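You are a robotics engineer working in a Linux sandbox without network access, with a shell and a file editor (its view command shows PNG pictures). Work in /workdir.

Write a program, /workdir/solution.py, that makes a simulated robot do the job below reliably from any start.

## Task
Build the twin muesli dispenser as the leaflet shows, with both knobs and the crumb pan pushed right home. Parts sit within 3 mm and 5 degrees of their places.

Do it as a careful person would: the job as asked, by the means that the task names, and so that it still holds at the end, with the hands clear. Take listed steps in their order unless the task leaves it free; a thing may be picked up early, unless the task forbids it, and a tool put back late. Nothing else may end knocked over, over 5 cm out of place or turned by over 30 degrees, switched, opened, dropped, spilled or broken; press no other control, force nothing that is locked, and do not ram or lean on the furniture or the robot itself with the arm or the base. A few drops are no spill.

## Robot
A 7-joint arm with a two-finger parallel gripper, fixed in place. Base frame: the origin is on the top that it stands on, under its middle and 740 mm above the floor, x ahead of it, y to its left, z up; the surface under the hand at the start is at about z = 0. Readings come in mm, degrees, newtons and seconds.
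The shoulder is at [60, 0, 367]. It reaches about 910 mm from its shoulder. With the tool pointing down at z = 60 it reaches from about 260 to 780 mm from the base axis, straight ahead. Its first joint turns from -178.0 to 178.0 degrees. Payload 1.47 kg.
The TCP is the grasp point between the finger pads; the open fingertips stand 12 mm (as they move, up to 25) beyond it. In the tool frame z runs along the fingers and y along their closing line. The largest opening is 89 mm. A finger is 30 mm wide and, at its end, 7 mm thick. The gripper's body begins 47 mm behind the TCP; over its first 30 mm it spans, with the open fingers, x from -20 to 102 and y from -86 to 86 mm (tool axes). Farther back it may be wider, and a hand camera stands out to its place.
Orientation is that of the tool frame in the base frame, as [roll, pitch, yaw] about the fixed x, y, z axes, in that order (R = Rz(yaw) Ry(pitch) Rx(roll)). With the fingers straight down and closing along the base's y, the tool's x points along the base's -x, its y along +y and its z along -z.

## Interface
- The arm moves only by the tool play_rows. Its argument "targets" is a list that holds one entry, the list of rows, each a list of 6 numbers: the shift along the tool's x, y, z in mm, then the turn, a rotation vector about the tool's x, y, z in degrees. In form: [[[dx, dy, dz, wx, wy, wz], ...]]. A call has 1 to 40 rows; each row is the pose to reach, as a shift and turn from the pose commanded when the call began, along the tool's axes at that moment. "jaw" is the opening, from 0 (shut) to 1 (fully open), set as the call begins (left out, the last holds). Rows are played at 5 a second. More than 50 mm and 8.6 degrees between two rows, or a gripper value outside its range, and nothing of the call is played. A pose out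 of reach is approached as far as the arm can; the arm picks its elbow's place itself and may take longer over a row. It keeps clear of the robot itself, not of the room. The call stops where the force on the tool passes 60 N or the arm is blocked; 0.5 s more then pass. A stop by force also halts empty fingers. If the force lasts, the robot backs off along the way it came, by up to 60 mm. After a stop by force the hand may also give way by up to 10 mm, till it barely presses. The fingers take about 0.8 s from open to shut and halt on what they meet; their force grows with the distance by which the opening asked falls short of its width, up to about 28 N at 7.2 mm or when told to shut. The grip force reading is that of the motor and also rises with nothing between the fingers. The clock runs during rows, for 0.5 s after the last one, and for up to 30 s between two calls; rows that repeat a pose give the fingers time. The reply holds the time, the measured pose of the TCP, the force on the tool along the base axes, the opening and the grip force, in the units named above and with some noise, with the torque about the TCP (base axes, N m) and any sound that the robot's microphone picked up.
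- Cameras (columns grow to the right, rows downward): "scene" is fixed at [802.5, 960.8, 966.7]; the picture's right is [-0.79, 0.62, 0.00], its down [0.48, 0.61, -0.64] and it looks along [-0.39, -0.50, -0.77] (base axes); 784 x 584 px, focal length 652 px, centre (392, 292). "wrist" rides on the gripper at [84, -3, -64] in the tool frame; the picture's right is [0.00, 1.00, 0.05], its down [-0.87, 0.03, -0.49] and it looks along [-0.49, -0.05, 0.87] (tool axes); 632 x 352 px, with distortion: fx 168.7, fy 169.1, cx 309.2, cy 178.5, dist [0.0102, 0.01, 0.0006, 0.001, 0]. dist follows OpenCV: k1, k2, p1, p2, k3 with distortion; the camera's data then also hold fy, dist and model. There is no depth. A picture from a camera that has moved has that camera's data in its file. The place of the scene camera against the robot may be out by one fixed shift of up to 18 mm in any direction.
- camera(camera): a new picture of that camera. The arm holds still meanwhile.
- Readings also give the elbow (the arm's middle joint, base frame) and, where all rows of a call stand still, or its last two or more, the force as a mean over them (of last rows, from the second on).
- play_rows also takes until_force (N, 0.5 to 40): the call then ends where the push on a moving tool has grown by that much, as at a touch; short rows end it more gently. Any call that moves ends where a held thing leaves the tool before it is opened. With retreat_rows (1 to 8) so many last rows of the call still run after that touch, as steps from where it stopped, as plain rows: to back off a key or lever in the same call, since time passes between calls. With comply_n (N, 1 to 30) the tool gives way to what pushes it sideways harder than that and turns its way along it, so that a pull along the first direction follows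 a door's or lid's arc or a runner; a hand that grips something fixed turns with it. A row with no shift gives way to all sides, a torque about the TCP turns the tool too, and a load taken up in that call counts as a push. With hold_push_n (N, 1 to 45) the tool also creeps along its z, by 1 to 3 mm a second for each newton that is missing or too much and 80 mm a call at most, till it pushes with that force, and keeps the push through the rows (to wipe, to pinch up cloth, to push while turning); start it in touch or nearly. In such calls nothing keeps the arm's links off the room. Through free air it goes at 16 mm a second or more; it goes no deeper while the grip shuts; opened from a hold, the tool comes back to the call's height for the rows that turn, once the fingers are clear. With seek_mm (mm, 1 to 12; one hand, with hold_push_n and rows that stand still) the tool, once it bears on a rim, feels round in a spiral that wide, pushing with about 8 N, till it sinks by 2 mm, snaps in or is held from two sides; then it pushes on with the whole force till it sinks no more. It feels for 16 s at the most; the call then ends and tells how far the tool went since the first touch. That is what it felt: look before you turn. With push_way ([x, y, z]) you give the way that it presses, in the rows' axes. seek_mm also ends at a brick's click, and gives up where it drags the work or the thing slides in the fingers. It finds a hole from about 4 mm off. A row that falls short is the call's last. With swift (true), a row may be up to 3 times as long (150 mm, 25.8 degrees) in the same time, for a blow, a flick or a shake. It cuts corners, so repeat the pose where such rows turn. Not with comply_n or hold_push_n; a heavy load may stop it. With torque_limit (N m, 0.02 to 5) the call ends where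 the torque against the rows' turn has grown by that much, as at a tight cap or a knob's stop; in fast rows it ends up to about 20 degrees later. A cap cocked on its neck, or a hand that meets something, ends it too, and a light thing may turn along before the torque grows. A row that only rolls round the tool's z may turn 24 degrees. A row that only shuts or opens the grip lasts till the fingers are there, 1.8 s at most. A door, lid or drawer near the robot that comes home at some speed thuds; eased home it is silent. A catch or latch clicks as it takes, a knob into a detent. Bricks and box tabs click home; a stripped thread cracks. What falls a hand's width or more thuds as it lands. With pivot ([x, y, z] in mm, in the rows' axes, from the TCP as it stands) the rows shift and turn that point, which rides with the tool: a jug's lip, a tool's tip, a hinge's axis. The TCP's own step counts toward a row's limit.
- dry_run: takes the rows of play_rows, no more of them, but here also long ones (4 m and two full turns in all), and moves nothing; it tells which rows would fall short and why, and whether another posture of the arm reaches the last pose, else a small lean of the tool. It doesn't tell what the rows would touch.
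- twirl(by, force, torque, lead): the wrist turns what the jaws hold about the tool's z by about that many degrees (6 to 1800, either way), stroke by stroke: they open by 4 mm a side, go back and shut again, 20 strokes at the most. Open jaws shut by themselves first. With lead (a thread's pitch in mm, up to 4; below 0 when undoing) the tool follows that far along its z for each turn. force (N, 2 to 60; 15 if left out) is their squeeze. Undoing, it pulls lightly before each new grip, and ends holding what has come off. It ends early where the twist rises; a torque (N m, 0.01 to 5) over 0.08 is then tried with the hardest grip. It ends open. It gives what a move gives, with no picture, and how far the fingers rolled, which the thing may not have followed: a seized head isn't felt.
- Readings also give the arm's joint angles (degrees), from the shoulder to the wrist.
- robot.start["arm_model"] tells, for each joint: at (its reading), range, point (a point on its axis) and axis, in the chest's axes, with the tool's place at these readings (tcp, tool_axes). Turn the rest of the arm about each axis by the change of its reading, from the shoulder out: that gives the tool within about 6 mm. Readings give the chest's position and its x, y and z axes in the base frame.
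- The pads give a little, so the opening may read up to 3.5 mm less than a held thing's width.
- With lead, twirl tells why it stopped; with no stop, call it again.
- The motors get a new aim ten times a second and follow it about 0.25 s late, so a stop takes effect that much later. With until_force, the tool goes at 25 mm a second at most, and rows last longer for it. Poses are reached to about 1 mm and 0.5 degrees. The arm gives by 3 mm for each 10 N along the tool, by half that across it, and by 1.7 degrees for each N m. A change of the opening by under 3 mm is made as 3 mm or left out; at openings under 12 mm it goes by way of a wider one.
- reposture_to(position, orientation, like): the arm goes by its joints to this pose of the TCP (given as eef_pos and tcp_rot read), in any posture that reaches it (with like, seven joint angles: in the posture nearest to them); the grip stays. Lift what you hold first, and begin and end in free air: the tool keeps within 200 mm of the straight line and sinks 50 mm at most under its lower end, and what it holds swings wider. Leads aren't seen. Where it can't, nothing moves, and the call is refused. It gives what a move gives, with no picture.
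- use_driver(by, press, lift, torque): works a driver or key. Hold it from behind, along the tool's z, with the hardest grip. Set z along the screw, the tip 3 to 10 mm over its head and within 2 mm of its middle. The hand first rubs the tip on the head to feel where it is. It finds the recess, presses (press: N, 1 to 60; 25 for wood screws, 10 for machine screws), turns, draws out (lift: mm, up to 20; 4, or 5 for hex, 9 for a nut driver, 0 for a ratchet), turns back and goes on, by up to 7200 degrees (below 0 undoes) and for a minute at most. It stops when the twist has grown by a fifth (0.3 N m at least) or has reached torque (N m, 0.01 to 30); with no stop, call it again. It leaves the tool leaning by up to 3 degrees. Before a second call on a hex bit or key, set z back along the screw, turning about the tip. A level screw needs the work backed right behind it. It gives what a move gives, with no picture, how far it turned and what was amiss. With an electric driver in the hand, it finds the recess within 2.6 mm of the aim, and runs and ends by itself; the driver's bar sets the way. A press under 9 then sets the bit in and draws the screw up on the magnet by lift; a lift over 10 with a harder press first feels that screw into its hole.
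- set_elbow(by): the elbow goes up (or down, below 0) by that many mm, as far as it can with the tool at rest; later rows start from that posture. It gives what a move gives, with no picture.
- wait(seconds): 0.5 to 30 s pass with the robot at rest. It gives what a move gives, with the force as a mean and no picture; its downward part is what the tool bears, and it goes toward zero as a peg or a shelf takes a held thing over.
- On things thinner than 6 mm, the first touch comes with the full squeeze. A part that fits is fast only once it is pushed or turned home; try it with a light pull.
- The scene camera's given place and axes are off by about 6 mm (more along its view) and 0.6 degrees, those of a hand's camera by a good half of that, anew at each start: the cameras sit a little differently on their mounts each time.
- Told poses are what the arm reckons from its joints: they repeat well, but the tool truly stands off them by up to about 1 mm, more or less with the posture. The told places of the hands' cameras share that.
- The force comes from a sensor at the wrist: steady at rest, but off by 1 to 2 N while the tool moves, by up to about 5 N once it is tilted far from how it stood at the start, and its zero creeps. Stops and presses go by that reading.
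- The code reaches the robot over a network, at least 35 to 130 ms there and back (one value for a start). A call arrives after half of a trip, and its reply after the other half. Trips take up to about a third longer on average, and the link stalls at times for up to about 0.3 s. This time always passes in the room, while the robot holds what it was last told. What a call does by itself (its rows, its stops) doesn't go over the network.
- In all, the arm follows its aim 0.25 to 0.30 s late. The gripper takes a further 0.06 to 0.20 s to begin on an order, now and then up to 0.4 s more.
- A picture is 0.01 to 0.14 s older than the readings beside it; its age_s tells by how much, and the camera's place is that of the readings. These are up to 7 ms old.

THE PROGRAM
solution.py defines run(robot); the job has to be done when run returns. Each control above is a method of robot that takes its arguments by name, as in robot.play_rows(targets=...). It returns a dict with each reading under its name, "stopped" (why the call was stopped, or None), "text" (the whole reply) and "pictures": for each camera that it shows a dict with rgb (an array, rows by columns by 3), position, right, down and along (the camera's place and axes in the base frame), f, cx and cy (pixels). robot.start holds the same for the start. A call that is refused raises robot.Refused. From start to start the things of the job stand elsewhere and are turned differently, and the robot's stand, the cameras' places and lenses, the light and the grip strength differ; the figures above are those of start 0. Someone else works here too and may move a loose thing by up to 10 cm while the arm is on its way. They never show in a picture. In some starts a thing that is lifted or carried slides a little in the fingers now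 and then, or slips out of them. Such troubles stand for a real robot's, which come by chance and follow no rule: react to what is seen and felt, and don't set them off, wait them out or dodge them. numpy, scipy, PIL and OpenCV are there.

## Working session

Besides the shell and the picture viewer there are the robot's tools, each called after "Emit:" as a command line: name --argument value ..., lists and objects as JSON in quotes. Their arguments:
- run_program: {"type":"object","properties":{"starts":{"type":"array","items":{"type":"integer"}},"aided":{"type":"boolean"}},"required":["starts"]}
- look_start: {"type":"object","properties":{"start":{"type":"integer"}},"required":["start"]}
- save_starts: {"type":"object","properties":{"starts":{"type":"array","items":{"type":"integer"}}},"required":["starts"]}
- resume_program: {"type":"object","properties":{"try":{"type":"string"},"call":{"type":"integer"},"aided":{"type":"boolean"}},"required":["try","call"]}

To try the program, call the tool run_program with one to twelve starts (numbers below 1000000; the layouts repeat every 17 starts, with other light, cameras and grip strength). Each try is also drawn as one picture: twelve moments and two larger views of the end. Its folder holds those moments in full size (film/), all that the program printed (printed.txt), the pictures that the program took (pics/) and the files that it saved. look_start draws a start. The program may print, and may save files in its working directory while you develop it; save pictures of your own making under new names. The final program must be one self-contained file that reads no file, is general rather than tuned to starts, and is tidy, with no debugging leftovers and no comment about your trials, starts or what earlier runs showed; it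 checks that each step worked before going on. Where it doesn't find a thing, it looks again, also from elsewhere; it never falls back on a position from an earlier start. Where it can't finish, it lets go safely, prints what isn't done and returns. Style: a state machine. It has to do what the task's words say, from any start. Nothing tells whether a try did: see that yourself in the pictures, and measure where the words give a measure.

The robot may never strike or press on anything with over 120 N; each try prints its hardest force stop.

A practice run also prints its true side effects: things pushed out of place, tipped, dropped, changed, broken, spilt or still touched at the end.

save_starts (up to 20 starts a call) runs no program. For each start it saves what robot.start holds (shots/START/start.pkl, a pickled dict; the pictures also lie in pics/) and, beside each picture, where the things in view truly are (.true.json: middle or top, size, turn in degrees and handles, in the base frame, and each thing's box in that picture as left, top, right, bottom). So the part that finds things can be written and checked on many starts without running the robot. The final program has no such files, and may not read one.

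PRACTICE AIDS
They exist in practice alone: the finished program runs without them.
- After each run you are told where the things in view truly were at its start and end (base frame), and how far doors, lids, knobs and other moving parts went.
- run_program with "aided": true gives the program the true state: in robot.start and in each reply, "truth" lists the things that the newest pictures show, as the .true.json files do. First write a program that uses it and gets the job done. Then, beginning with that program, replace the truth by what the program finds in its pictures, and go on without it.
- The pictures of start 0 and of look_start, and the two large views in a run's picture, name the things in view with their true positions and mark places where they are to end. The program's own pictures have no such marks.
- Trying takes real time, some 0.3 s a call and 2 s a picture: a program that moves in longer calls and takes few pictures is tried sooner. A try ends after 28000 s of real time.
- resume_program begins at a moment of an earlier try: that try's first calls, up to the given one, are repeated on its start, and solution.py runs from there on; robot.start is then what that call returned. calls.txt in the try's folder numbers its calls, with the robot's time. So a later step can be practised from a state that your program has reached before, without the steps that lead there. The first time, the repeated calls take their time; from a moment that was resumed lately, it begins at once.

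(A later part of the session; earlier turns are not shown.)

```bash
cd /workdir && cat src/20_parts.py src/25_robot.py
```

```text
# --------------------------------------------------------------------------
# The things on the table, at nominal size
# --------------------------------------------------------------------------

# A way to hold a part.  `frame` is the place between the pads (y: the closing
# line, z: along the fingers), about whose y the tool may lean.  `bites` are
# the lengths by which the fingertips may pass that place, the best first.
Grip = namedtuple("Grip", "frame width bites cost")

SAME, HALF_TURN, DOWN = np.eye(4), turn(z=180), turn(x=180)


class Shape:
    """One kind of thing.

    `twins` are the turns that leave it looking the same, `rests` the ways in
    which it can lie (the usual one first), and `hue` names its colour.
    """

    def __init__(self, solids, spacing, twins=(SAME,), rests=(SAME,), grips=(), hue=None, clear=False):
        self.body = Body(solids)
        self.twins, self.grips, self.hue, self.clear = twins, grips, hue, clear
        self.rests = [shift(z=-carry(rest, self.body.corners)[:, 2].min())
                      @ shift(*-carry(rest, self.body.middle)[:2]) @ rest for rest in rests]
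        self.outline = Outline(self.body, spacing)
        self.skin = self.body.skin(max(4.0, 1.4 * spacing))


def stand_shape():
    solids = [box(-160, 160, -85, 85, 0, 8.5), box(-160, 160, 60, 70.5, 8.5, 111.6),
              box(-160, 160, -36, -8, 111.6, 125), box(-160, 160, 26, 70.5, 111.6, 125),
              box(-48, 48, -8, 26, 111.6, 125)]
    for side in (-1, 1):
        solids += [box(side * 88, side * 160, -8, 26, 111.6, 125),
                   box(side * 106.7, side * 112.7, -85, 58, 8.5, 16.5)]
        solids += [wall + (side * 128.2, -25, 0)
                   for wall in walls((28.7, 5.6, 125), (28.7, 5.6, 137), 3)]
    return Shape(solids, 4)


def pan_shape():
    rim = loft(*[oblong(105 - inset, 55 - inset, z, 8 - inset) for z in (0, 16) for inset in (0, 2)])
    solids = [loft(oblong(105, 55, 0, 8), oblong(105, 55, 2, 8)), box(-25, 25, -55, -51, 2, 36)]
    for side in (-1, 1):
        solids += [box(-97, 97, side * 53, side * 55, 0, 16), box(side * 103, side * 105, -47, 47, 0, 16)]
        solids += [rim[(rim[:, 0] * side > 0) & (rim[:, 1] * end > 0)] for end in (-1, 1)]
    return Shape(solids, 3, grips=[Grip(shift(0, -53, 27) @ DOWN, 4, (10, 4), 0)])


def tag_shape(hue):
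    solids = [loft(oblong(24, 1.2, 0), oblong(25, 2, 2), oblong(25, 2, 45))]
    grips = [Grip(shift(x, 0, 38) @ DOWN, 4, (15, 8, 3), abs(x)) for x in (0, -12, 12, -24, 24)]
    grips += [Grip(shift(z=35) @ turn(z=90) @ DOWN, 50, (10,), 30)]
    grips += [Grip(shift(0, y, 38) @ turn(z=90) @ DOWN, 50, (3, 2, 1), 40) for y in (-11, 11)]
    return Shape(solids, 1.5, (SAME, HALF_TURN), (SAME, turn(x=90)), grips, hue)


def chute_shape():
    solids = [loft(oblong(17.4, 14.4, 0), oblong(19.4, 16.4, 3), oblong(19.4, 16.4, 24)),
              box(-28, 28, -23, 23, 24, 27)]
    for side in (-1, 1):
        solids += [box(side * 25, side * 28, -23, 23, 24, 94), box(-28, 28, side * 20, side * 23, 24, 45.5)]
        solids += [box(end * 8.6, end * 28, side * 20, side * 23, 45.5, 94) for end in (-1, 1)]
    grips = [Grip(shift(z=76) @ turn(z=90) @ DOWN, 56, (16, 6, -4), 0), Grip(shift(z=76) @ DOWN, 46, (16, 6, -4), 3)]
    grips += [Grip(shift(26.5, 0, 86) @ turn(z=90) @ DOWN, 3, (10, 4), 20),
              Grip(shift(0, 21.5, 86) @ DOWN, 3, (10, 4), 20)]
    return Shape(solids, 2, (SAME, HALF_TURN), (SAME, turn(x=90), turn(y=90), DOWN), grips, "red")


def wheel_shape():
    """Its axle lies along y."""
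    solids = [carry(turn(x=90), loft(circle(8, -28), circle(8, 28)))]
    solids += [carry(turn(y=angle), box(-22.5, 22.5, -18.5, 18.5, -1.5, 1.5)) for angle in (0, 60, 120)]
    twins = [turn(y=angle) @ end for angle in range(0, 360, 60) for end in (SAME, HALF_TURN)]
    grips = [Grip(DOWN, 56, (11, 8), 0), Grip(turn(x=90), 40.5, (11, 5), 20),
             Grip(turn(y=30) @ shift(z=18) @ turn(z=90) @ DOWN, 3, (6, 3), 25)]
    return Shape(solids, 2, twins, (SAME, turn(x=90)), grips, "blue")


def knob_shape():
    """Its shaft points along y, from the outer face of its head."""
    shaft = carry(turn(z=30), loft(circle(4.6, 24, 6), circle(4.6, 67, 6), circle(2.7, 72, 6)))
    solids = [loft(circle(9, 0), circle(9, 0.8)), loft(circle(15.5, 0.8), circle(15.5, 24)), shaft]
    grips = [Grip(shift(y=y) @ turn(y=roll) @ turn(z=90) @ DOWN, 31.5, (9, 5), cost + abs(roll) / 10)
             for roll in (0, -15, 15, 30) for y, cost in ((3, 0), (12, 10))]
    return Shape([carry(turn(x=-90), solid) for solid in solids], 1.5,
                 [turn(y=angle) for angle in range(0, 360, 60)], (SAME, turn(x=90)), grips)


def hopper_shape():
    solids = [loft(oblong(22.4, 17.4, 0), oblong(24.4, 19.4, 3), oblong(24.4, 19.4, 14)),
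              box(-28, 28, -23, 23, 14, 17), loft(oblong(24.5, 19.6, 17), oblong(55, 42.5, 48.5))]
    solids += walls((55, 42.5, 48.5), (55, 42.5, 149), 3)
    grips = [Grip(shift(x, 41, 134) @ DOWN, 3, (15, 6), abs(x) / 3) for x in (0, -20, 20)]
    grips += [Grip(shift(53.5, y, 134) @ turn(z=90) @ DOWN, 3, (15, 6), 4 + abs(y) / 3) for y in (0, -12, 12)]
    grips += [Grip(shift(z=-4) @ turn(z=angle), width, (14, 6), 20) for angle, width in ((0, 38.8), (90, 48.8))]
    return Shape(solids, 2.5, (SAME, HALF_TURN), (SAME, turn(x=90), turn(y=90)), grips, clear=True)


def lid_shape():
    solids = [loft(oblong(49.3, 36.8, 0), oblong(51.3, 38.8, 2), oblong(51.3, 38.8, 8)),
              box(-57, 57, -44.5, 44.5, 8, 11),
              loft(circle(6, 11), circle(6, 22)), loft(circle(11, 22), circle(11, 33))]
    grips = [Grip(shift(z=27.5) @ turn(z=angle) @ DOWN, 22, (11, 5), 0) for angle in range(0, 180, 15)]
    return Shape(solids, 2, (SAME, HALF_TURN), grips=grips)


def rest_shape():
    solids = [box(-56.5, 56.5, -40, 40, 0, 6), box(-53.2, -25.2, 19.2, 28.4, 6, 17),
              box(-53.2, -44.2, 19.2, 28.4, 17, 23), box(-34.2, -25.2, 19.2, 28.4, 17, 23)]
    solids += [wall + (25.7, -20.3, 0) for wall in walls((28.6, 5.6, 6), (28.6, 5.6, 18), 3)]
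    return Shape(solids, 3, hue="wood")


def holder_shape():
    solids = [box(-50, 50, -40, 40, 0, 5.5)] + walls((35.5, 30.8, 5.5), (35.5, 30.8, 23), 10.3)
    return Shape(solids, 3, (SAME, HALF_TURN), (SAME, DOWN), hue="wood")


SHAPES = {
    "stand": stand_shape(), "pan": pan_shape(),
    "muesli tag": tag_shape("green"), "granola tag": tag_shape("orange"),
    "chute": chute_shape(), "wheel": wheel_shape(), "knob": knob_shape(),
    "hopper": hopper_shape(), "lid": lid_shape(), "rest": rest_shape(), "holder": holder_shape(),
    "leaflet": Shape([loft(oblong(221.5, 101.5, 0), oblong(221.5, 1.5, 280))], 8, (SAME, HALF_TURN)),
}

# The leaflet's steps.  Each part has its `seat` on the stand (x: to the right as
# seen from the front, y: to the back) and goes `into` another, along `feed`.
# The hand lets go of it `short` of the seat where it has no room to go on.
Step = namedtuple("Step", "label part seat into feed short", defaults=[0])
SIDES = (("left", -68), ("right", 68))
STEPS = [
    Step("crumb pan", "pan", shift(0, 5, 8.5), "stand", (0, 24, 0), 55),
    Step("muesli tag", "muesli tag", shift(-128.2, -25, 125), "stand", (0, 0, -20)),
    Step("granola tag", "granola tag", shift(128.2, -25, 125), "stand", (0, 0, -20)),
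    *[Step(f"{side} chute", "chute", shift(x, 9, 101), "stand", (0, 0, -32)) for side, x in SIDES],
    *[Step(f"{side} wheel", "wheel", shift(x, 9, 154.5), f"{side} chute", (0, 0, -70)) for side, x in SIDES],
    *[Step(f"{side} knob", "knob", shift(x, -43, 154.5), f"{side} wheel", (0, 56, 0)) for side, x in SIDES],
    *[Step(f"{side} hopper", "hopper", shift(x, 9, 181), f"{side} chute", (0, 0, -24)) for side, x in SIDES],
    *[Step(f"{side} lid", "lid", shift(x, 9, 322), f"{side} hopper", (0, 0, -18)) for side, x in SIDES],
]


class Thing:
    """A shape at a place and a size."""

    def __init__(self, name, pose, size=1.0, body=None):
        self.name, self.pose, self.size = name, pose, size
        self.shape = SHAPES.get(name)
        self.body = body or self.shape.body

    def at(self, pose):
        return Thing(self.name, pose, self.size, self.body)

    def world(self, points):
        return carry(self.pose, np.asarray(points, float) * self.size)

    def local(self, points):
        return carry(inverse(self.pose), points) / self.size

    def frame(self, nominal):
        """Where a pose that is given on the nominal shape lies."""
        return self.pose @ shift(*nominal[:3, 3] * (self.size - 1)) @ nominal

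    @property
    def middle(self):
        return self.world(self.body.middle)

    @property
    def foot(self):
        return self.world(self.body.corners)[:, 2].min()

    def hides(self, points, eye):
        """Which of the points it hides from the eye."""
        rays, middle = unit(points - eye), self.middle - eye
        near = length(middle - (rays @ middle)[:, None] * rays) < self.body.radius * self.size
        if near.any():
            near[near] = self.body.hides(self.local(points[near]), self.local(eye))
        return near
# --------------------------------------------------------------------------
# The robot's own shape and kinematics
# --------------------------------------------------------------------------

WIDEST = 88.8


def fingertip(gap):
    """How far the fingertips stand beyond the TCP at this opening."""
    return np.sqrt(55**2 - (gap / 2 - 8.95) ** 2) - 30.04


def finger_solids(gap):
    tip, half, solids = fingertip(gap), gap / 2, []
    for side in (-1, 1):
        for half_x, start, end, inner, outer in ((16, 41, 0, 0.9, 6.9), (8, 48, 8, 6.9, 13.9)):
            plate = loft(*[oblong(half_x, (start - end) / 2, side * (half + y), 4) for y in (inner, outer)])
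            solids.append(plate[:, [0, 2, 1]] + (0, 0, tip - (start + end) / 2))
    return solids


@functools.lru_cache(maxsize=None)
def hand_body(gap, lens=None):
    """The gripper, with room to spare except on the fingers; with `lens`, its camera too."""
    tip, half, solids = fingertip(gap), gap / 2, finger_solids(gap)
    out, back = np.interp(gap, (0, 44, 89), (54, 75, 88)), np.interp(gap, (0, 44, 89), (-41, -52, -72))
    links = [(13, -76), (half + 3, tip - 42), (half + 17, tip - 39), (half + 35, tip - 57),
             (out, back + 7), (out, back - 12), (44, -100)]
    solids += [np.array([(x, side * y, z) for y, z in links for x in (-16.5, 16.5)]) for side in (-1, 1)]
    solids += [loft(oblong(28, 42, -46), oblong(39, 54, -95), oblong(39, 54, -155)),
               loft(circle(44, -155, 8), oblong(20, 56, -160), oblong(20, 56, -185), circle(46, -290, 8))]
    if lens:
        solids += [box(-12, 31, -18, 18, -42, 8) + lens,
                   loft(box(-5, 15, -10, 10, -42, -20) + lens, box(30, 42, -10, 10, -135, -110))]
    return Body(solids)


@functools.lru_cache(maxsize=None)
def hand_skin(gap, lens):
    return hand_body(gap, lens).skin(18)


def rod(a, b, radius):
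    ball = unit(np.array([p for p in itertools.product((-1.0, 0, 1), repeat=3) if any(p)])) * radius
    return loft(ball + a, ball + b)


PEDESTAL = Thing("pedestal", SAME, body=Body(
    [box(-140, 147, -134, 213, 65, 101), loft(circle(34, 100, 8), circle(34, 900, 8)) + (-100, 170, 0)]))


class Chain:
    """The arm's kinematics.  Its methods take any number of postures at once."""

    def __init__(self, start, tool):
        model, chest = start["arm_model"], np.eye(4)
        chest[:3, :3], chest[:3, 3] = np.transpose(start["chest axes"]), start["chest position"]
        self.zero, self.tool = np.array(model["at"]), tool
        self.low, self.high = np.transpose(model["range"]) + [[5], [-5]]
        self.points = carry(chest, model["point"])
        self.axes = unit(np.array(model["axis"]) @ chest[:3, :3].T)
        self.crossers = np.array([np.cross(np.eye(3), axis) for axis in self.axes])
        self.shoulder = self.points[0]

    def place(self, joints):
        """The tool's pose, and a point on each joint's axis with that axis."""
        angles = np.radians(joints - self.zero)[..., None, None]
        links = np.tile(np.eye(4), joints.shape + (1, 1))
        links[..., :3, :3] += (np.sin(angles) * self.crossers
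                               + (1 - np.cos(angles)) * (self.crossers @ self.crossers))
        links[..., :3, 3] = self.points - (links[..., :3, :3] @ self.points[..., None])[..., 0]
        for k in range(1, 7):
            links[..., k, :, :] = links[..., k - 1, :, :] @ links[..., k, :, :]
        points = (links[..., :3, :3] @ self.points[..., None])[..., 0] + links[..., :3, 3]
        return links[..., 6, :, :] @ self.tool, points, (links[..., :3, :3] @ self.axes[..., None])[..., 0]

    def solve(self, pose, joints, rounds=25):
        """The postures next to `joints` that reach the pose, and which of them do."""
        for _ in range(rounds):
            tool, points, axes = self.place(joints)
            twist = Rotation.from_matrix(pose[:3, :3] @ tool[..., :3, :3].swapaxes(-1, -2)).as_rotvec()
            error = np.concatenate([(pose[:3, 3] - tool[..., :3, 3]) / 300, twist], -1)
            reached = length(error) < 2e-3
            if reached.all():
                break
            slopes = np.concatenate([np.cross(axes, tool[..., None, :3, 3] - points) / 300, axes], -1)
            step = slopes @ np.linalg.solve(slopes.swapaxes(-1, -2) @ slopes + 1e-3 * np.eye(6),
                                            error[..., None])
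            step = np.degrees(step[..., 0])
            joints = joints + step / np.maximum(1, np.abs(step).max(-1, keepdims=True) / 25)
            joints[..., 6] = wrap(joints[..., 6])
            joints[..., :6] = np.clip(joints[..., :6], self.low[:6], self.high[:6])
        return joints, reached & (joints[..., 6] > self.low[6]) & (joints[..., 6] < self.high[6])

    def postures(self, pose):
        """The postures that reach a pose, the easiest first."""
        wrist = carry(pose, (0, 0, -247)) - self.shoulder
        if length(wrist) > 725:
            return []
        bearing = self.bearing(carry(pose, (0, 0, -120)))
        roll = wrap(bearing + 90 - np.degrees(np.arctan2(-pose[1, 1], -pose[0, 1])))
        seeds = [(bearing + swivel, 25, -swivel, 135, flip, bend, wrap(roll - flip)) for swivel in (0, -50, 50)
                 for flip, bend in ((0, 40), (-90, 10), (90, 10), (-160, -15), (160, -15))]
        joints, reached = self.solve(pose, np.array(seeds, float))
        return sorted(joints[reached], key=self.strain)

    def follow(self, poses, joints):
        """The postures along a path, as far as the arm can follow it smoothly."""
        postures = []
        for pose in poses:
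            after, reached = self.solve(pose, joints, 8)
            if not reached or np.abs(after - joints).max() > 20:
                break
            joints = after
            postures.append(joints)
        return postures

    def strain(self, joints):
        """How awkward a posture is: twisted, or close to the end of a joint."""
        room = np.minimum(joints - self.low, self.high - joints) - (0, 0, 0, 25 * (joints[3] < 90), 0, 0, 0)
        return np.abs(joints) @ (0, 0, 0.12, 0, 0.06, 0, 0.01) + 0.7 * np.maximum(0, 15 - room).sum()

    def bearing(self, point):
        return np.degrees(np.arctan2(*(point - self.shoulder)[1::-1]))

    def around(self, bearing, radius, height):
        """A level frame at this place, its x pointing away from the shoulder."""
        return shift(*self.shoulder[:2]) @ turn(z=bearing) @ shift(radius, 0, height)

    def limbs(self, joints):
        """The upper arm, the elbow, the forearm and the wrist, each as (one end, the other, radius)."""
        tool, points, axes = self.place(joints)
        shoulder, _, upper, elbow, wrist = np.moveaxis(points, -2, 0)[:5]
        forearm = wrist - 330 * axes[..., 4, :]
        return [(shoulder, upper, 60), (elbow, forearm, 70), (forearm, wrist, 62),
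                (wrist, tool[..., :3, 3] - 247 * tool[..., :3, 2], 62)]
```

```bash
cd /workdir && cat src/30_vision.py src/35_find.py src/37_world.py
```

```text
# --------------------------------------------------------------------------
# Pictures and edge fitting
# --------------------------------------------------------------------------

# Colours, by the logs of red over green and of blue over green.
HUES = {
    "red": lambda red, blue: ramp(red, 0.4, 0.7) * ramp(red + 2 * blue, -0.1, 0.3),
    "blue": lambda red, blue: ramp(blue - red, 0.45, 0.8) * ramp(blue, 0.05, 0.2),
    "green": lambda red, blue: ramp(-red, 0.05, 0.25) * ramp(-blue, 0.1, 0.35),
    "orange": lambda red, blue: ramp(red, 0.25, 0.6) * ramp(-blue, 0.2, 0.5),
    "wood": lambda red, blue: ramp(red, -0.02, 0.08) * ramp(-blue, 0.1, 0.25),
}


def sample(image, pixels):
    """Bilinear values of an image at an array of pixels of any shape."""
    flat = pixels.reshape(-1, 2).astype(np.float32)
    padded = np.vstack([flat, np.zeros((-len(flat) % 1024 or 1024, 2), np.float32)])
    values = cv2.remap(image, padded.reshape(-1, 1024, 2), None, cv2.INTER_LINEAR,
                       borderMode=cv2.BORDER_REPLICATE)
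    return values.reshape(len(padded), -1)[:len(flat)].reshape(pixels.shape[:-1] + image.shape[2:])


def ramp(values, start, end):
    return np.clip((values - start) / (end - start), 0, 1)


class View:
    """One picture.  `mounts` holds the corrections to the cameras' told places."""

    SLANTS = 12

    def __init__(self, picture, camera, mounts, robot_parts):
        self.camera, self.mounts, self.robot_parts = camera, mounts, robot_parts
        self.told = shift(*picture["position"])
        axes = np.column_stack([picture["right"], picture["down"], picture["along"]])
        self.told[:3, :3] = Rotation.from_matrix(axes).as_matrix()
        self.focal = picture["f"]
        self.lens = np.array([(self.focal, 0, picture["cx"]),
                              (0, picture.get("fy", self.focal), picture["cy"]), (0, 0, 1)], float)
        self.extent = picture["rgb"].shape[1::-1]
        maps = cv2.initUndistortRectifyMap(self.lens, np.array(picture.get("dist", [0] * 5), float),
                                           None, self.lens, self.extent, cv2.CV_32FC1)
        self.rgb = cv2.remap(np.ascontiguousarray(picture["rgb"], np.uint8), *maps, cv2.INTER_CUBIC,
                             borderMode=cv2.BORDER_REPLICATE)
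        self.tone = cv2.GaussianBlur(np.sqrt((self.rgb + np.float32(10)) * 255), (0, 0), 0.55)
        self.hues = {}

    @property
    def eye(self):
        return (self.told @ self.mounts[self.camera])[:3, 3]

    @property
    def matrix(self):
        return self.lens @ inverse(self.told @ self.mounts[self.camera])[:3]

    def project(self, points):
        """The points' pixels, and which of them lie in the picture."""
        rays = carry(self.matrix, points)
        pixels = rays[..., :2] / np.maximum(rays[..., 2:], 1.0)
        inside = ((pixels > 5) & (pixels + 6 < self.extent)).all(-1) & (rays[..., 2] > 15)
        return pixels, inside & (length(pixels - self.lens[:2, 2]) < 1.5 * self.focal)

    def sees(self, points, things):
        """Which points are in the picture and hidden neither by the robot nor by the things."""
        seen = self.project(points)[1]
        for blocker in [*things, *self.robot_parts]:
            if seen.any() and not (blocker.shape and blocker.shape.clear):
                seen[seen] = ~blocker.hides(points[seen], self.eye)
        return seen

    def detail(self, points):
        """Pixels per mm at these points."""
        return self.focal / length(points - self.eye)

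    def edge_points(self, thing, others=()):
        """Indices, pixels and pixel normals of the thing's edge points that are in sight."""
        outline = thing.shape.outline
        index = np.flatnonzero(outline.showing(thing.local(self.eye)))
        points = thing.world(outline.points[index])
        pixels = self.project(points)[0]
        along = self.project(thing.world(outline.points[index] + outline.ways[index]))[0] - pixels
        seen = length(along) > 0.3 * self.detail(points)
        seen &= self.sees(points, [thing, *(other for other in others if other is not thing)])
        return index[seen], pixels[seen], unit(along[seen]) @ [[0, 1], [-1, 0]]

    def hue(self, name):
        """How well each pixel has this colour, from 0 to 1."""
        if name not in self.hues:
            logs = 2 * np.log(self.tone)
            chroma = logs[..., ::2] - logs[..., 1:2]
            red, blue = np.moveaxis(chroma - np.median(chroma[::8, ::8], (0, 1)), -1, 0)
            self.hues[name] = HUES[name](red, blue).astype(np.float32)
        return self.hues[name]

    def lines(self):
        """For each slant, how clearly an edge runs that way through each pixel (0 to 255)."""
        x, y = np.meshgrid(*[np.arange(-4.0, 5)] * 2)
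        slopes = []
        for angle in np.arange(self.SLANTS) * np.pi / self.SLANTS:
            along, across = x * np.cos(angle) + y * np.sin(angle), y * np.cos(angle) - x * np.sin(angle)
            kernel = across * np.exp(-along**2 / 8 - across**2 / 0.9)
            slope = cv2.filter2D(self.tone, -1, kernel / np.sum(kernel * across))
            slopes.append(np.sqrt(cv2.transform(slope * slope, np.ones((1, 3)))))
        steepest = np.max(slopes, 0)
        noise = np.clip(3 * np.percentile(steepest[::4, ::4], 35), 1.5, 4)
        return np.array([
            255 * slope**2 / (slope**2 + noise**2) * (slope > 0.88 * steepest)
            * (slope > 0.75 * cv2.dilate(slope, np.ones((3, 3), np.uint8))) for slope in slopes], np.uint8)

    def near_lines(self):
        """The same, widened by some pixels and less what mere clutter would give."""
        wide = [cv2.GaussianBlur(cv2.dilate(lines, np.ones((3, 3), np.uint8)), (0, 0), 1.3)
                for lines in self.lines]
        return np.array([(lines - 0.6 * cv2.blur(lines, (21, 21))) / 2 for lines in wide], np.int8)

    def look_up(self, maps, columns, rows, right, down):
        """The values of `lines` or `near_lines` for edges that run (right, down) at these pixels."""
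        slants = (cv2.phase(right, down).reshape(right.shape) * np.float32(self.SLANTS / np.pi) + 0.5)
        width, height = self.extent
        index = slants.astype(np.int32) * height + np.clip(rows + 0.5, 0, height - 1).astype(np.int32)
        return maps.take(index * width + np.clip(columns + 0.5, 0, width - 1).astype(np.int32), mode="wrap")

    def nearest_edges(self, pixels, normals, reach):
        """Per pixel: how far along its normal the likeliest edge is, and how clear (0 to 1)."""
        across = np.arange(-np.ceil(reach) - 1.5, np.ceil(reach) + 1.6, 0.5)
        tangents = normals @ [[0, 1], [-1, 0]]
        grid = (pixels[:, None, None] + across[:, None, None] * normals[:, None, None]
                + np.arange(-3, 3.1, 1.5)[:, None] * tangents[:, None, None])
        profile = sample(self.tone, grid).mean(2)
        slope = length(profile[:, 2:] - profile[:, :-2])
        before, here, after = slope[:, :-2], slope[:, 1:-1], slope[:, 2:]
        offsets = across[2:-2] + 0.25 * (after - before) / np.maximum(2 * here - before - after, 1e-3)
        floor = np.maximum(3.0, 0.3 * cv2.dilate(slope, np.ones((1, 13), np.uint8))[:, 1:-1])
        clear = np.where((here >= before) & (here > after), here**2 / (here**2 + floor**2), 0)
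        best = np.argmax(clear * np.exp(-(offsets / reach) ** 2), 1)
        rows = np.arange(len(pixels))
        return np.clip(offsets[rows, best], -2 * reach, 2 * reach), clear[rows, best]


def fit_edges(pairs, others, apply, spreads, reaches):
    """Draws the edges of (thing, view) pairs onto those in the pictures.

    `apply(values)` sets the unknowns, `spreads` says how far each may be off,
    and `reaches` lists the search width in pixels for each round.
    """
    steps = np.diag(np.array(spreads, float))[np.flatnonzero(spreads)]
    amounts = np.zeros(len(steps))
    for reach in reaches:
        apply(amounts @ steps)
        matches, errors, weights = [], [], []
        for thing, view in pairs:
            index, pixels, normals = view.edge_points(thing, others)
            if len(index):
                offsets, clear = view.nearest_edges(pixels, normals, reach)
                matches.append((thing, view, index, pixels, normals))
                errors.append(offsets)
                weights.append(clear**2)
        if not matches:
            break
        errors, weights, columns = np.concatenate(errors), np.concatenate(weights), []
        for step in steps:
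            apply(amounts @ steps + step * 1e-3)
            columns.append(np.concatenate([
                np.sum((view.project(thing.world(thing.shape.outline.points[index]))[0] - pixels)
                       * normals, 1) for thing, view, index, pixels, normals in matches]) * 1e3)
        slopes, change = np.column_stack(columns), np.zeros(len(steps))
        for _ in range(4):
            robust = weights / (1 + ((errors - slopes @ change) / (0.4 * reach)) ** 2) ** 2
            change = np.linalg.solve(slopes.T * robust @ slopes + np.eye(len(steps)),
                                     slopes.T * robust @ errors - amounts)
        amounts = amounts + change
    apply(amounts @ steps)
# --------------------------------------------------------------------------
# Finding things
# --------------------------------------------------------------------------

def nudge(values):
    return shift(*values[:3]) @ turn(*values[3:6])


def thinned(items, count):
    return items[np.linspace(0, len(items) - 1, min(count, len(items))).astype(int)]


def grid(frame, half_x, half_y, step):
    """Points that cover a rectangle around the origin of a frame."""
    x, y = np.meshgrid(np.arange(-half_x, half_x + 1, step), np.arange(-half_y, half_y + 1, step))
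    return carry(frame, np.column_stack([x.ravel(), y.ravel(), np.zeros(x.size)]))


def best_views(thing, views, others, count):
    """The views that show the thing best."""
    points = thing.world(thinned(thing.shape.skin, 30))
    others = [other for other in others if other is not thing]
    worth = [view.sees(points, others).mean() ** 2 * view.detail(thing.middle) for view in views]
    return [views[k] for k in np.argsort(worth)[::-1][:count] if worth[k] > 0.05]


def refit(thing, views, others, spreads, reaches, axes=SAME):
    """Fits a thing's pose.  `spreads` are along and about `axes`, then for its size."""
    pose, size, pivot = thing.pose, thing.size, shift(*thing.middle - axes[:3, 3]) @ axes

    def apply(values):
        thing.pose = pivot @ nudge(values) @ inverse(pivot) @ pose
        thing.size = size + values[6:].sum()

    fit_edges([(thing, view) for view in views], others, apply, spreads, reaches)


def match(thing, views, others):
    """How well the pictures bear a thing out, from 0 to 1."""
    edges, hues = [np.zeros(10)], [np.zeros(2)]
    for view in views:
        _, pixels, normals = view.edge_points(thing, others)
        if len(pixels):
            edges.append(view.look_up(view.lines, *pixels.T, -normals[:, 1], normals[:, 0].copy()) / 255)
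        if thing.shape.hue:
            points = thing.world(thinned(thing.shape.skin, 80) * 0.85 + 0.15 * thing.body.middle)
            points = points[view.sees(points, [other for other in others if other is not thing])]
            hues.append(sample(view.hue(thing.shape.hue), view.project(points)[0]))
    colour = ramp(np.concatenate(hues).mean(), 0, 0.45) if thing.shape.hue else 1
    return np.concatenate(edges).mean() * colour


def rough_match(thing, turns, spots, view):
    """A quick measure of fit in one view, for the thing in each turn at each spot."""
    outline, matrix = thing.shape.outline, view.matrix
    eyes = ((view.eye - spots - turns[:, None, :3, 3]) @ turns[:, :3, :3]).reshape(-1, 3) / thing.size
    cameras = np.repeat((matrix @ turns)[:, None], len(spots), 1).astype(np.float32)
    cameras[..., 3] += spots @ matrix[:, :3].T
    cameras = cameras.reshape(-1, 3, 4)
    aspects, scores = np.rint(unit(eyes) * 2.4) @ (49, 7, 1), np.zeros(len(eyes))
    for aspect in np.unique(aspects):
        alike = np.flatnonzero(aspects == aspect)
        eye = eyes[alike].mean(0)
        index = np.flatnonzero(outline.showing(eye))
        if not thing.shape.clear:
            index = index[~thing.body.hides(outline.points[index], eye)]
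        index = thinned(index, 56)
        points = np.vstack([outline.points[index].T * thing.size, np.ones(len(index))]).astype(np.float32)
        ways = outline.ways[index].T.astype(np.float32)
        for batch in np.array_split(alike, len(alike) // 1000 + 1):
            rows = cameras[batch].swapaxes(0, 1)
            (u, v, depth), (du, dv, deeper) = rows @ points, rows[..., :3] @ ways
            u, v = u / depth, v / depth
            scores[batch] = view.look_up(view.near_lines, u, v, du - u * deeper, dv - v * deeper).mean(1)
    return scores.reshape(len(turns), len(spots)) / 127


def guesses(thing, turns, spots, views, others, count):
    """The likeliest poses of a thing among these turns and spots, as things."""
    turns = np.array(turns)
    middles = spots + thing.at(turns[0]).middle
    worth = np.array([view.sees(middles, others) * view.detail(middles) for view in views])
    used = (worth > 0) & (worth >= np.sort(worth, 0)[-3:][0])
    colour = np.ones(len(spots))
    if thing.shape.hue:
        colour = sum(use * sample(cv2.blur(view.hue(thing.shape.hue), (9, 9)), view.project(middles)[0])
                     for view, use in zip(views, used)) / np.maximum(used.sum(0), 1)
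        used &= colour > 0.12
    scores = np.zeros((len(turns), len(spots)))
    for view, use in zip(views, used):
        scores[:, use] += rough_match(thing, turns, spots[use], view)
    scores *= ramp(colour, -0.3, 0.4) / (used.sum(0) + 0.5)
    found = []
    while len(found) < count and scores.max(initial=0) > 0.05:
        way, spot = np.unravel_index(scores.argmax(), scores.shape)
        found.append(thing.at(shift(*spots[spot]) @ turns[way]))
        scores[np.ix_([apart(other, turns[way])[1] < 25 for other in turns],
                      length(spots - spots[spot]) < 8 + thing.body.radius / 5)] = 0
    return found


def resting_turns(thing, rest, step):
    """The thing lying in one way, turned about the upright in steps of so many degrees."""
    rest = thing.at(SAME).frame(rest)
    repeats = any(apart(HALF_TURN @ rest, rest @ twin)[1] < 1 for twin in thing.shape.twins)
    span = 180 if repeats else 360
    count = round(span / step)
    return [turn(z=span * k / count) @ rest for k in range(count)]


def overlap(thing, other):
    """How deep one thing reaches into the other's bounds."""
    if length(thing.middle - other.middle) > thing.body.radius * thing.size + other.body.radius * other.size:
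        return 0
    planes = other.body.wrapping
    points = other.local(thing.world(thinned(thing.shape.skin, 300)))
    return -(points @ planes[:, :3].T + planes[:, 3]).max(1).min()
class World:
    """What is known about the table and everything on it."""

    STOCK = {"leaflet": 1, "pan": 1, "chute": 2, "wheel": 2, "lid": 2, "rest": 2, "holder": 2,
             "knob": 2, "muesli tag": 1, "granola tag": 1, "hopper": 2}
    SURE, LIKELY = 0.36, 0.27

    def __init__(self, mounts):
        self.mounts, self.stand, self.things = mounts, None, []
        self.seated = {}  # the fitted parts, by the labels of their steps
        self.footprints = []  # points that are known to be on the table

    @property
    def table(self):
        return self.stand.pose[2, 3]

    def named(self, *names):
        return [thing for thing in self.things if thing.name in names]

    def loose(self, name):
        return [thing for thing in self.named(name) if thing not in self.seated.values()]

    def seat(self, step):
        return self.stand.frame(step.seat)

    def feed(self, step):
        return self.stand.pose[:3, :3] @ step.feed * self.stand.size

    def free_spots(self, part):
        """Places where the part would be well on the table."""
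        spots = grid(self.stand.pose, 600, 300, 20)
        sides = ConvexHull(np.vstack(self.footprints)[:, :2]).equations
        return spots[(spots[:, :2] @ sides[:, :2].T + sides[:, 2]).max(1) < -0.7 * part.body.radius]

    def missing(self):
        return [name for name, count in self.STOCK.items() if len(self.named(name)) < count]

    def find_stand(self, views, near):
        turns, spots = [turn(z=angle) for angle in range(0, 360, 3)], grid(shift(*near), 250, 250, 7)
        stands = [guess for size in (0.94, 0.98, 1.02, 1.06)
                  for guess in guesses(Thing("stand", SAME, size), turns, spots, views, [], 2)]
        for stand in stands:
            refit(stand, views, [], (8, 8, 6, 0, 0, 3, 0.03), (5, 4, 3, 2, 1.5))
        stands = [stand for stand in stands if match(stand, views, []) > self.LIKELY]
        if stands:
            self.stand = max(stands, key=lambda stand: match(stand, views, []))
            self.things = [self.stand]
        return bool(stands)

    def calibrate_wrist(self, views):
        """Fits the stand and the wrist camera's mount to views taken with the hand wide open."""
        fingers, pairs, scores = Shape(finger_solids(round(WIDEST)), 4), [], 0
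        offsets = np.vstack([grid(shift(z=z), 8, 8, 1) for z in range(-16, 17)])
        for view in views:
            hand = Thing("fingers", view.robot_parts[0].pose, body=fingers.body)
            hand.shape = fingers
            pairs.append((hand, view))
            scores += rough_match(hand, hand.pose[None], -offsets @ view.told[:3, :3].T, view)
        mount = self.mounts["wrist"] @ shift(*offsets[scores.argmax()])
        stand, pose, size = self.stand, self.stand.pose, self.stand.size

        def apply(values):
            self.mounts["wrist"] = mount @ nudge(values)
            stand.pose, stand.size = pose @ nudge(values[6:]), size + values[12]

        apply(np.zeros(13))
        refit(stand, views, [], (8, 8, 8, 0, 0, 2, 0.03), (6, 5, 4, 3))
        pose, size = stand.pose, stand.size
        fit_edges(pairs + [(stand, view) for view in views], self.things, apply,
                  (2, 2, 3, 0.4, 0.4, 0.4, 5, 5, 5, 0, 0, 2, 0.03), (3, 3, 2.5, 2, 2, 1.5, 1.2))

    def calibrate_scene(self, views):
        """Fits the scene camera's mount to the things that the wrist camera has placed."""
        def score(mount):
            self.mounts["scene"] = mount
            return sum(rough_match(thing, thing.pose[None], np.zeros((1, 3)), views[-1]).sum()
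                       for thing in self.things)

        start = max((shift(*spot) for spot in grid(SAME, 42, 42, 6)), key=score)

        def apply(values):
            self.mounts["scene"] = start @ nudge(values)

        fit_edges(list(itertools.product(self.things, views)), self.things, apply,
                  (15, 15, 20, 0.8, 0.8, 0.8), (6, 5, 4, 3, 2, 2, 1.5))

    def spots(self, name, upright):
        """Where such a thing may stand: on the table, or on a board."""
        spots, size = [grid(self.stand.pose @ shift(y=30), 600, 320, 5)], self.stand.size
        if name == "hopper" and upright:
            spots += [[holder.world((0, 0, 9))] for holder in self.named("holder")]
        if name.endswith(("tag", "knob")):
            spots += [grid(rest.pose @ shift(z=6 * size), 72, 56, 4) for rest in self.named("rest")]
        return np.vstack(spots)

    def find(self, name, views):
        """Adds as many of the missing things of this kind as the views show."""
        shape, wanted, found = SHAPES[name], self.STOCK[name] - len(self.named(name)), []
        model = Thing(name, SAME, self.stand.size)
        for rest in shape.rests:
            spots = self.spots(name, rest is shape.rests[0])
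            for guess in guesses(model, resting_turns(model, rest, 480 / (shape.body.radius + 10)), spots, views, self.things, 4 + 3 * wanted):
                best = best_views(guess, views, self.things, 4)
                refit(guess, best, self.things, (5, 5, 1, 0, 0, 5), (3, 2.5, 2, 1.5))
                if not any(self.clash(guess, other) for other in self.things):
                    found.append((match(guess, best, self.things), guess))
            chosen = []
            for score, guess in sorted(found, key=lambda entry: -entry[0]):
                if not any(self.clash(guess, other) for _, other in chosen):
                    chosen.append((score, guess))
            if sum(score > self.SURE for score, _ in chosen) >= wanted:
                break
        self.log = chosen  # DEV
        self.things += [guess for score, guess in chosen[:wanted] if score > self.LIKELY]

    @staticmethod
    def clash(thing, other):
        """Whether two things cannot both be where they seem to be."""
        if (thing.shape.hue == "wood") != (other.shape.hue == "wood"):
            return False
        return (length(thing.middle - other.middle) < 20
                or max(overlap(thing, other), overlap(other, thing)) > 5)

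    def find_leaflet(self, views):
        turns = [turn(z=heading(self.stand.pose) + angle) for angle in np.arange(-6, 7, 1.5)]
        spots = grid(self.stand.pose @ shift(y=250), 600, 200, 7)
        boards = [guess for size in (0.92, 0.95, 0.98, 1.01, 1.04, 1.07)
                  for guess in guesses(Thing("leaflet", SAME, size), turns, spots, views, [], 1)]
        for board in boards:
            refit(board, views, self.things, (8, 8, 0, 0, 0, 2, 0.03), (5, 4, 3, 2, 1.5))
        scores = [match(board, views, self.things) for board in boards]
        self.log = sorted(zip(scores, boards), key=lambda e: -e[0])  # DEV
        if max(scores, default=0) > self.LIKELY:
            self.things.append(boards[np.argmax(scores)])
```

```bash
cd /workdir && cat src/40_arm.py src/50_plan.py
```

```text
# --------------------------------------------------------------------------
# Moving the arm
# --------------------------------------------------------------------------

def pose_of(reply):
    pose = shift(*reply["eef_pos"])
    pose[:3, :3] = Rotation.from_euler("xyz", reply["tcp_rot"], degrees=True).as_matrix()
    return pose


class Arm:
    """The robot's controls.  `pose` is where the tool is, `aim` where it was told to be."""

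    def __init__(self, robot):
        self.robot = robot
        self.take(robot.start)
        self.aim = self.pose
        self.chain = Chain(robot.start, self.pose)
        lens = carry(inverse(self.pose), robot.start["pictures"]["wrist"]["position"])
        self.lens = tuple(lens.round())
        self.mounts = {"wrist": np.eye(4), "scene": np.eye(4)}

    def take(self, reply):
        """Keeps a call's readings and tells whether it ran to its end."""
        self.pose, self.joints = pose_of(reply), np.array(reply["joint angles"], float)
        self.gap, self.force = reply["finger_gap"], np.array(reply["force"], float)
        self.stopped = reply["stopped"]
        return not self.stopped

    def rows(self, poses):
        steps = [inverse(self.aim) @ pose for pose in poses]
        return [[step[:3, 3].tolist() + turn_vector(step).tolist() for step in steps]]

    def move(self, target, step=30.0, **options):
        """Goes straight to the target, `step` mm a row.  False if it was stopped on the way."""
        start, poses = self.aim, between(self.aim, target, step) + [target]
        for first in range(0, len(poses), 40):
            if not self.take(self.robot.play_rows(targets=self.rows(poses[first:first + 40]), **options)):
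                self.aim = self.pose
                if "on the row's line" in self.stopped:
                    line = [start] + between(start, target, 0.2)
                    self.aim = min(line, key=lambda pose: apart(pose, self.pose)[0])
                return False
            self.aim = poses[first:first + 40][-1]
        return True

    def reaches(self, poses):
        return "would fall short" not in self.robot.dry_run(targets=self.rows(poses))

    def swing(self, pose, joints):
        """Goes by the joints to a pose in a posture.  False if it did not get there."""
        angles = Rotation.from_matrix(pose[:3, :3]).as_euler("xyz", degrees=True)
        try:
            done = self.take(self.robot.reposture_to(
                position=pose[:3, 3].tolist(), orientation=angles.tolist(), like=joints.tolist()))
        except self.robot.Refused as refusal:
            self.stopped = str(refusal)
            return False
        self.aim = pose if done else self.pose
        return done

    def open_to(self, gap):
        """Sets the opening and waits for the fingers."""
        jaw = float(np.clip(gap / WIDEST, 0, 1))
        self.take(self.robot.play_rows(targets=self.rows([self.aim] * 6), jaw=jaw))

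    def look(self, camera):
        """A new picture, with the parts of the robot that may be in its way."""
        parts = [Thing("hand", self.pose, body=hand_body(round(self.gap))), PEDESTAL]
        limbs = [rod(self.chain.shoulder * (1, 1, 0.4), self.chain.shoulder, 65)]
        if camera == "scene":
            parts[0].body = hand_body(round(self.gap), self.lens)
            limbs += [rod(*limb) for limb in self.chain.limbs(self.joints)]
        parts.append(Thing("arm", SAME, body=Body(limbs)))
        return View(self.robot.camera(camera=camera)["pictures"][camera], camera, self.mounts, parts)
# --------------------------------------------------------------------------
# Planning grasps and paths
# --------------------------------------------------------------------------

UP = np.array([0.0, 0.0, 1.0])
OVER_ALL = 180  # above this height, the hand passes over any loose thing
STAND_OFF = 55  # from here the hand takes its last look at a part

# How the hand comes to a part and leaves it.  `back` leads the empty hand away;
# `empty` and `loaded` are the (pose, joints) at the free ends of both paths.
Visit = namedtuple("Visit", "cost contact opening back empty loaded")
Plan = namedtuple("Plan", "cost part goal width take hold pick put")


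def cost_of(plan):
    return plan.cost if plan else 1000.0


def lean(pose):
    """The tool's angle from straight down."""
    return np.degrees(np.arccos(np.clip(-pose[2, 2], -1, 1)))


def hand_room(body, poses, points):
    """The least distance, up to 10 mm, between the points and the hand at these poses."""
    room = 10.0
    for pose in poses:
        local = carry(inverse(pose), points)
        local = local[((local > body.corners.min(0) - room) & (local < body.corners.max(0) + room)).all(1)]
        near = sum(((local > solid.min(0) - room) & (local < solid.max(0) + room)).all(1)
                   for solid in body.solids)
        room = body.distance(local[near > 0]).min(initial=room)
        if room < 0:
            break
    return room


def to_segment(points, a, b):
    share = np.clip(np.sum((points - a) * (b - a), -1) / length(b - a) ** 2, 0, 1)
    return length(points - a - share[..., None] * (b - a))


class Planner:
    """Plans among a fixed set of obstacles."""

    PEDESTAL_SKIN = PEDESTAL.body.skin(10)

    def __init__(self, arm, things, table):
        self.chain, self.lens, self.things, self.table = arm.chain, arm.lens, things, table
        self.points = np.vstack([self.PEDESTAL_SKIN] + [thing.world(thing.shape.skin) for thing in things])
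        self.tree = cKDTree(self.points, balanced_tree=False)

    def hand_room(self, poses, gap):
        body = hand_body(round(gap), self.lens)
        lowest = min(carry(pose, body.corners)[:, 2].min() for pose in poses)
        near = self.points[length(self.points - poses[0][:3, 3]) < 380]
        return min(lowest - self.table + 1.5, hand_room(body, poses, near))

    def room(self, points, limit):
        """The least distance, up to the limit, from the points to any obstacle."""
        points = points.reshape(-1, 3)
        return min(limit, self.tree.query(points, distance_upper_bound=limit)[0].min(),
                   points[:, 2].min() - self.table)

    def arm_room(self, joints, riders):
        """The room around the limbs in these postures, and between them and what rides on the tool."""
        limbs, shoulder = self.chain.limbs(joints), self.chain.shoulder
        rooms = [self.room(np.linspace(a, b, 7), radius + 40) - radius for a, b, radius in limbs]
        riders = self.riding(joints, thinned(riders, 200))
        rooms.append(to_segment(riders, shoulder * (1, 1, 0), shoulder).min() - 55)
        rooms.append(to_segment(riders, shoulder, limbs[0][1][:, None]).min() - 45)
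        return min(rooms)

    def riding(self, joints, points):
        tools = self.chain.place(joints)[0]
        return points @ tools[:, :3, :3].swapaxes(1, 2) + tools[:, None, :3, 3]

    def route(self, start, end, gap, load):
        """Postures that lead safely from one to the other; `load` are points that ride on the tool."""
        riders = np.vstack([hand_skin(round(gap), self.lens), load])

        def room(joints):
            points = self.riding(joints, riders)
            return min(self.room(points, 40), self.arm_room(joints, riders),
                       30 + points[..., 2].min() - lowest)

        lowest = min(self.table + OVER_ALL, self.riding(np.array([start, end]), riders)[..., 2].min() - 10)
        best, enough = (4, None), min(28, 0.85 * room(np.array([start, end])))
        for stops in self.detours(start, end):
            stops = [start, *stops, end]
            least = min(room(np.linspace(a, b, int(np.abs(b - a) @ (4, 4, 2, 3, 1, 2, 1) / 11) + 2))
                        for a, b in zip(stops, stops[1:]))
            if least > best[0]:
                best = least, stops[1:]
                if least >= enough:
                    break
        return best[1]

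    def detours(self, start, end):
        """Ever higher stops between two postures."""
        yield []
        for height in (260, 340, 420, 500, 580):
            stops = []
            for joints in (start, end):
                pose = self.chain.place(joints)[0]
                radius = np.clip(length((pose[:3, 3] - self.chain.shoulder)[:2]), 320, 600)
                pose[:3, 3] = self.chain.around(self.chain.bearing(pose[:3, 3]), radius,
                                                max(height, pose[2, 3]))[:3, 3]
                raised, reached = self.chain.solve(pose, joints)
                if reached:
                    stops.append(raised)
                    yield [raised]
            yield stops
        for arch in ((-5, 0, 115, 0, 70), (-5, 0, 95, 0, 90), (5, 0, 65, 0, 110)):
            stops = [np.array([joints[0], *arch, joints[6]]) for joints in (start, end)]
            yield from ([stops[0]], [stops[1]], stops)

    def posture(self, contact, paths, gap):
        """The best posture at `contact` that can follow all the paths: its cost, and where each ends."""
        best, riders = (np.inf, None), hand_skin(round(gap), self.lens)
        for joints in self.chain.postures(contact):
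            cost, ends, passed = self.chain.strain(joints), [], [joints]
            for path, least in paths:
                postures = self.chain.follow(path, joints) if cost < best[0] else []
                if len(postures) < least:
                    break
                cost += 3 * (len(path) - len(postures))
                ends.append((path[len(postures) - 1], postures[-1]))
                passed += postures
            else:
                room = self.arm_room(np.array(passed), riders)
                cost += 0.06 * max(0, 30 - room) ** 2
                if room > 5 and cost < best[0]:
                    best = cost, ends
        return best

    @staticmethod
    def way_out(contact, back, rise):
        """Poses that lead back from a contact and then up, and how many of them are a must."""
        path = between(contact, shift(*back) @ contact, 14)
        return path + between(path[-1], shift(z=rise) @ path[-1], 28), len(path) + 1

    def visit(self, part, grasp, width, feed):
        """How to take or leave the part where it is.  With it, the hand comes in along `feed`."""
        contact = part.pose @ grasp
        if not self.chain.postures(contact):
            return None
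        loaded = self.way_out(contact, -feed, max(45, OVER_ALL + self.table - part.foot + feed[2]))
        room = self.hand_room([contact] + loaded[0], width)
        if room < 1.5:
            return None
        options, skin = [], part.world(part.shape.skin)
        for (spare, cost), back in itertools.product(((20, 0), (13, 3), (7, 10), (30, 5)), (-contact[:3, 2], UP)):
            opening, back = min(width + spare, WIDEST), back * STAND_OFF
            empty = self.way_out(contact, back, max(30, OVER_ALL + 20 + self.table - contact[2, 3] - back[2]))
            poses = [contact] + empty[0]
            if hand_room(hand_body(round(opening), self.lens), poses[:5], skin) > 2.5:
                least = min(room, self.hand_room(poses, opening))
                if least > 1.5:
                    options.append((cost + max(0, 7 - least) ** 2, opening, back, empty))
                if least >= min(room, 7):
                    break
        for cost, opening, back, empty in sorted(options, key=lambda option: option[0]):
            strain, ends = self.posture(contact, (empty, loaded), opening)
            if ends:
                return Visit(cost + strain, contact, opening, back, *ends)
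        return None

    @staticmethod
    def grasps(part, skews):
        """Each way to grip the part as it lies: (cost, width, tool pose to take it, to hold it).

        The poses are in the part's frame.  They differ where the pads come at it
        askew, so that it turns square to them as it is lifted.
        """
        found = {}
        for grip, twin, angle, flip, skew in itertools.product(
                part.shape.grips, part.shape.twins, range(-180, 180, 15), (SAME, HALF_TURN), skews):
            frame, width = part.at(twin).frame(grip.frame) @ turn(y=angle) @ flip, grip.width * part.size
            if lean(part.pose @ frame) < 65:
                for rank, bite in enumerate(grip.bites):
                    depth = shift(z=bite * part.size - fingertip(width))
                    take = frame @ turn(x=skew) @ depth
                    found[tuple(take.round(2).flat)] = grip.cost + 8 * rank + 2 * abs(skew), width, take, frame @ depth
        return found.values()

    def transfer(self, part, goals, feed, shunned, skews=(0,)):
        """The best plan that takes the part to one of the goals, avoiding the shunned tool poses."""
        def unease(pose):
            repeats = sum(max(apart(pose, other)) < 5 for other in shunned)
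            return (lean(pose) / 11) ** 2 + 15 * max(0, -pose[2, 0]) + 40 * repeats

        def visit(pose, grasp, width, way):
            key = tuple((pose @ grasp).round(2).flat)
            if key not in visits:
                visits[key] = self.visit(part.at(pose), grasp, width, way)
            return visits[key]

        options, visits, best = [], {}, None
        for cost, width, take, hold in self.grasps(part, skews):
            cost += unease(part.pose @ take)
            for goal in goals:
                if lean(goal @ hold) < 80:
                    blind = 30 * max(0, (goal @ hold)[:2, 0] @ unit(feed)[:2])
                    options.append((cost + unease(goal @ hold) + blind, goal, width, take, hold))
        for cost, goal, width, take, hold in sorted(options, key=lambda option: option[0]):
            if cost + 3 >= cost_of(best):
                break
            pick = visit(part.pose, take, width, -30 * UP)
            put = cost + cost_of(pick) < cost_of(best) and visit(goal, hold, width, feed)
            if cost + cost_of(pick) + cost_of(put) < cost_of(best):
                best = Plan(cost + pick.cost + put.cost, part, goal, width, take, hold, pick, put)
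        return best

    def lookouts(self, point, count, joints):
        """(Pose, joints) for close looks at a point from different sides."""
        options, chosen = [], []
        for side, distance, roll in itertools.product(range(0, 360, 30), (170, 250), (0, 90, -90, 180)):
            sight = shift(*point) @ turn(z=side) @ turn(y=33) @ shift(z=distance) @ DOWN
            pose = sight @ turn(z=roll) @ turn(y=18) @ shift(*np.negative(self.lens))
            if (self.room(carry(pose, hand_skin(round(WIDEST), self.lens)), 40) > 35
                    and not any(thing.hides(point[None] + 25 * UP, sight[:3, 3]) for thing in self.things)):
                cost, ends = self.posture(pose, [([pose], 1)], WIDEST)
                if ends:
                    options.append((cost + distance / 4, side, ends[0]))
        while options and len(chosen) < count:
            _, side, end = min(options, key=lambda option: (
                option[0] + np.abs(option[2][1] - joints).max() / 15
                + sum(max(0, 100 - abs(wrap(option[1] - other))) for other, _ in chosen)))
            chosen.append((side, end))
            joints = end[1]
        return [end for _, end in chosen]


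class Strategy:
    """Decides which part is moved next, and where to."""

    EASY = 45

    def __init__(self, arm, world):
        self.arm, self.world = arm, world
        self.shunned = []  # tool poses at which something went wrong
        self.cleared = []  # poses of parts that will stay within reach

    def planner(self, without=None, things=None):
        things = [thing for thing in things or self.world.things if thing is not without]
        return Planner(self.arm, things, self.world.table)

    def fitting(self, part, step, planner):
        feed = self.world.feed(step)
        seat = shift(*-unit(feed) * step.short) @ self.world.seat(step)
        return planner.transfer(part, [seat @ twin for twin in part.shape.twins], feed, self.shunned)

    def at_its_turn(self, part, step):
        """A planner for the time when all else up to this kind of part is fitted."""
        last = max(k for k, other in enumerate(STEPS) if other.part == part.name)
        fitted = [Thing(other.part, self.world.seat(other), part.size)
                  for other in STEPS[:last + 1] if other is not step]
        gone = {thing.name for thing in fitted} - {part.name}
        return self.planner(part, fitted + [thing for thing in self.world.things if thing.name not in gone])

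    def parking(self, part, step):
        """A plan that sets the part down where it can be gripped well for its step."""
        now, later, best = self.planner(part), self.at_its_turn(part, step), None
        spots = self.world.free_spots(part)
        room = np.minimum(cKDTree(now.points[:, :2]).query(spots[:, :2])[0] - part.body.radius, 90)
        worth = room - np.abs(length((spots - self.arm.chain.shoulder)[:, :2]) - 430) / 4
        worth[room < 10] = -np.inf
        lying = max(part.shape.rests, key=lambda rest: max(
            rest[2, :3] @ (part.pose @ twin)[2, :3] for twin in part.shape.twins))
        for _ in range(4):
            if cost_of(best) < 500 or worth.max(initial=-np.inf) == -np.inf:
                break
            spot = spots[worth.argmax()]
            worth[length(spots - spot) < 90] = -np.inf
            goals = []
            for rest in part.shape.rests[:1] + [lying] * (lying is not part.shape.rests[0]):
                for pose in resting_turns(part, rest, 45):
                    parked = part.at(shift(*spot) @ pose)
                    if cost_of(self.fitting(parked, step, later)) < 1.5 * self.EASY:
                        goals += [parked.pose @ twin for twin in part.shape.twins]
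            best = now.transfer(part, goals, -20 * UP, self.shunned, (0, -15, 15))
        return best

    def next_move(self, steps):
        """The next plan with its step; without one if it only moves a part to a better place."""
        for step in steps if "crumb pan" in self.world.seated else []:
            for part in self.world.loose(step.part) if step.part in ("hopper", "lid") else []:
                if step.part != steps[0].part and not any(max(apart(part.pose, pose)) < 12 for pose in self.cleared):
                    self.cleared.append(part.pose)
                    if cost_of(self.fitting(part, step, self.at_its_turn(part, step))) > 1.5 * self.EASY:
                        plan = self.parking(part, step)
                        if plan:
                            return plan, None

        due, parts = [step for step in steps if step.part == steps[0].part], self.world.loose(steps[0].part)
        plans = [[self.fitting(part, step, planner) for step in due]
                 for part, planner in zip(parts, map(self.planner, parts))]
        pairings = [[(plans[k][j], due[j]) for k, j in zip(order, range(len(due)))]
                    for order in itertools.permutations(range(len(parts)))]
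        pairing = min(pairings, key=lambda pairs: sum(cost_of(plan) for plan, _ in pairs))
        plan, step = min(pairing, key=lambda pair: cost_of(pair[0]))
        if plan:
            return plan, step

        # Nothing fits as it lies: move such a part, or else a neighbour that is in the way.
        movable = [(part, step) for step in steps for part in self.world.loose(step.part)
                   if any(length(part.middle - other.middle) < 200 for other in parts)]
        for part, step in dict(movable).items():
            plan = self.parking(part, step)
            if plan:
                break
        return plan, None
```

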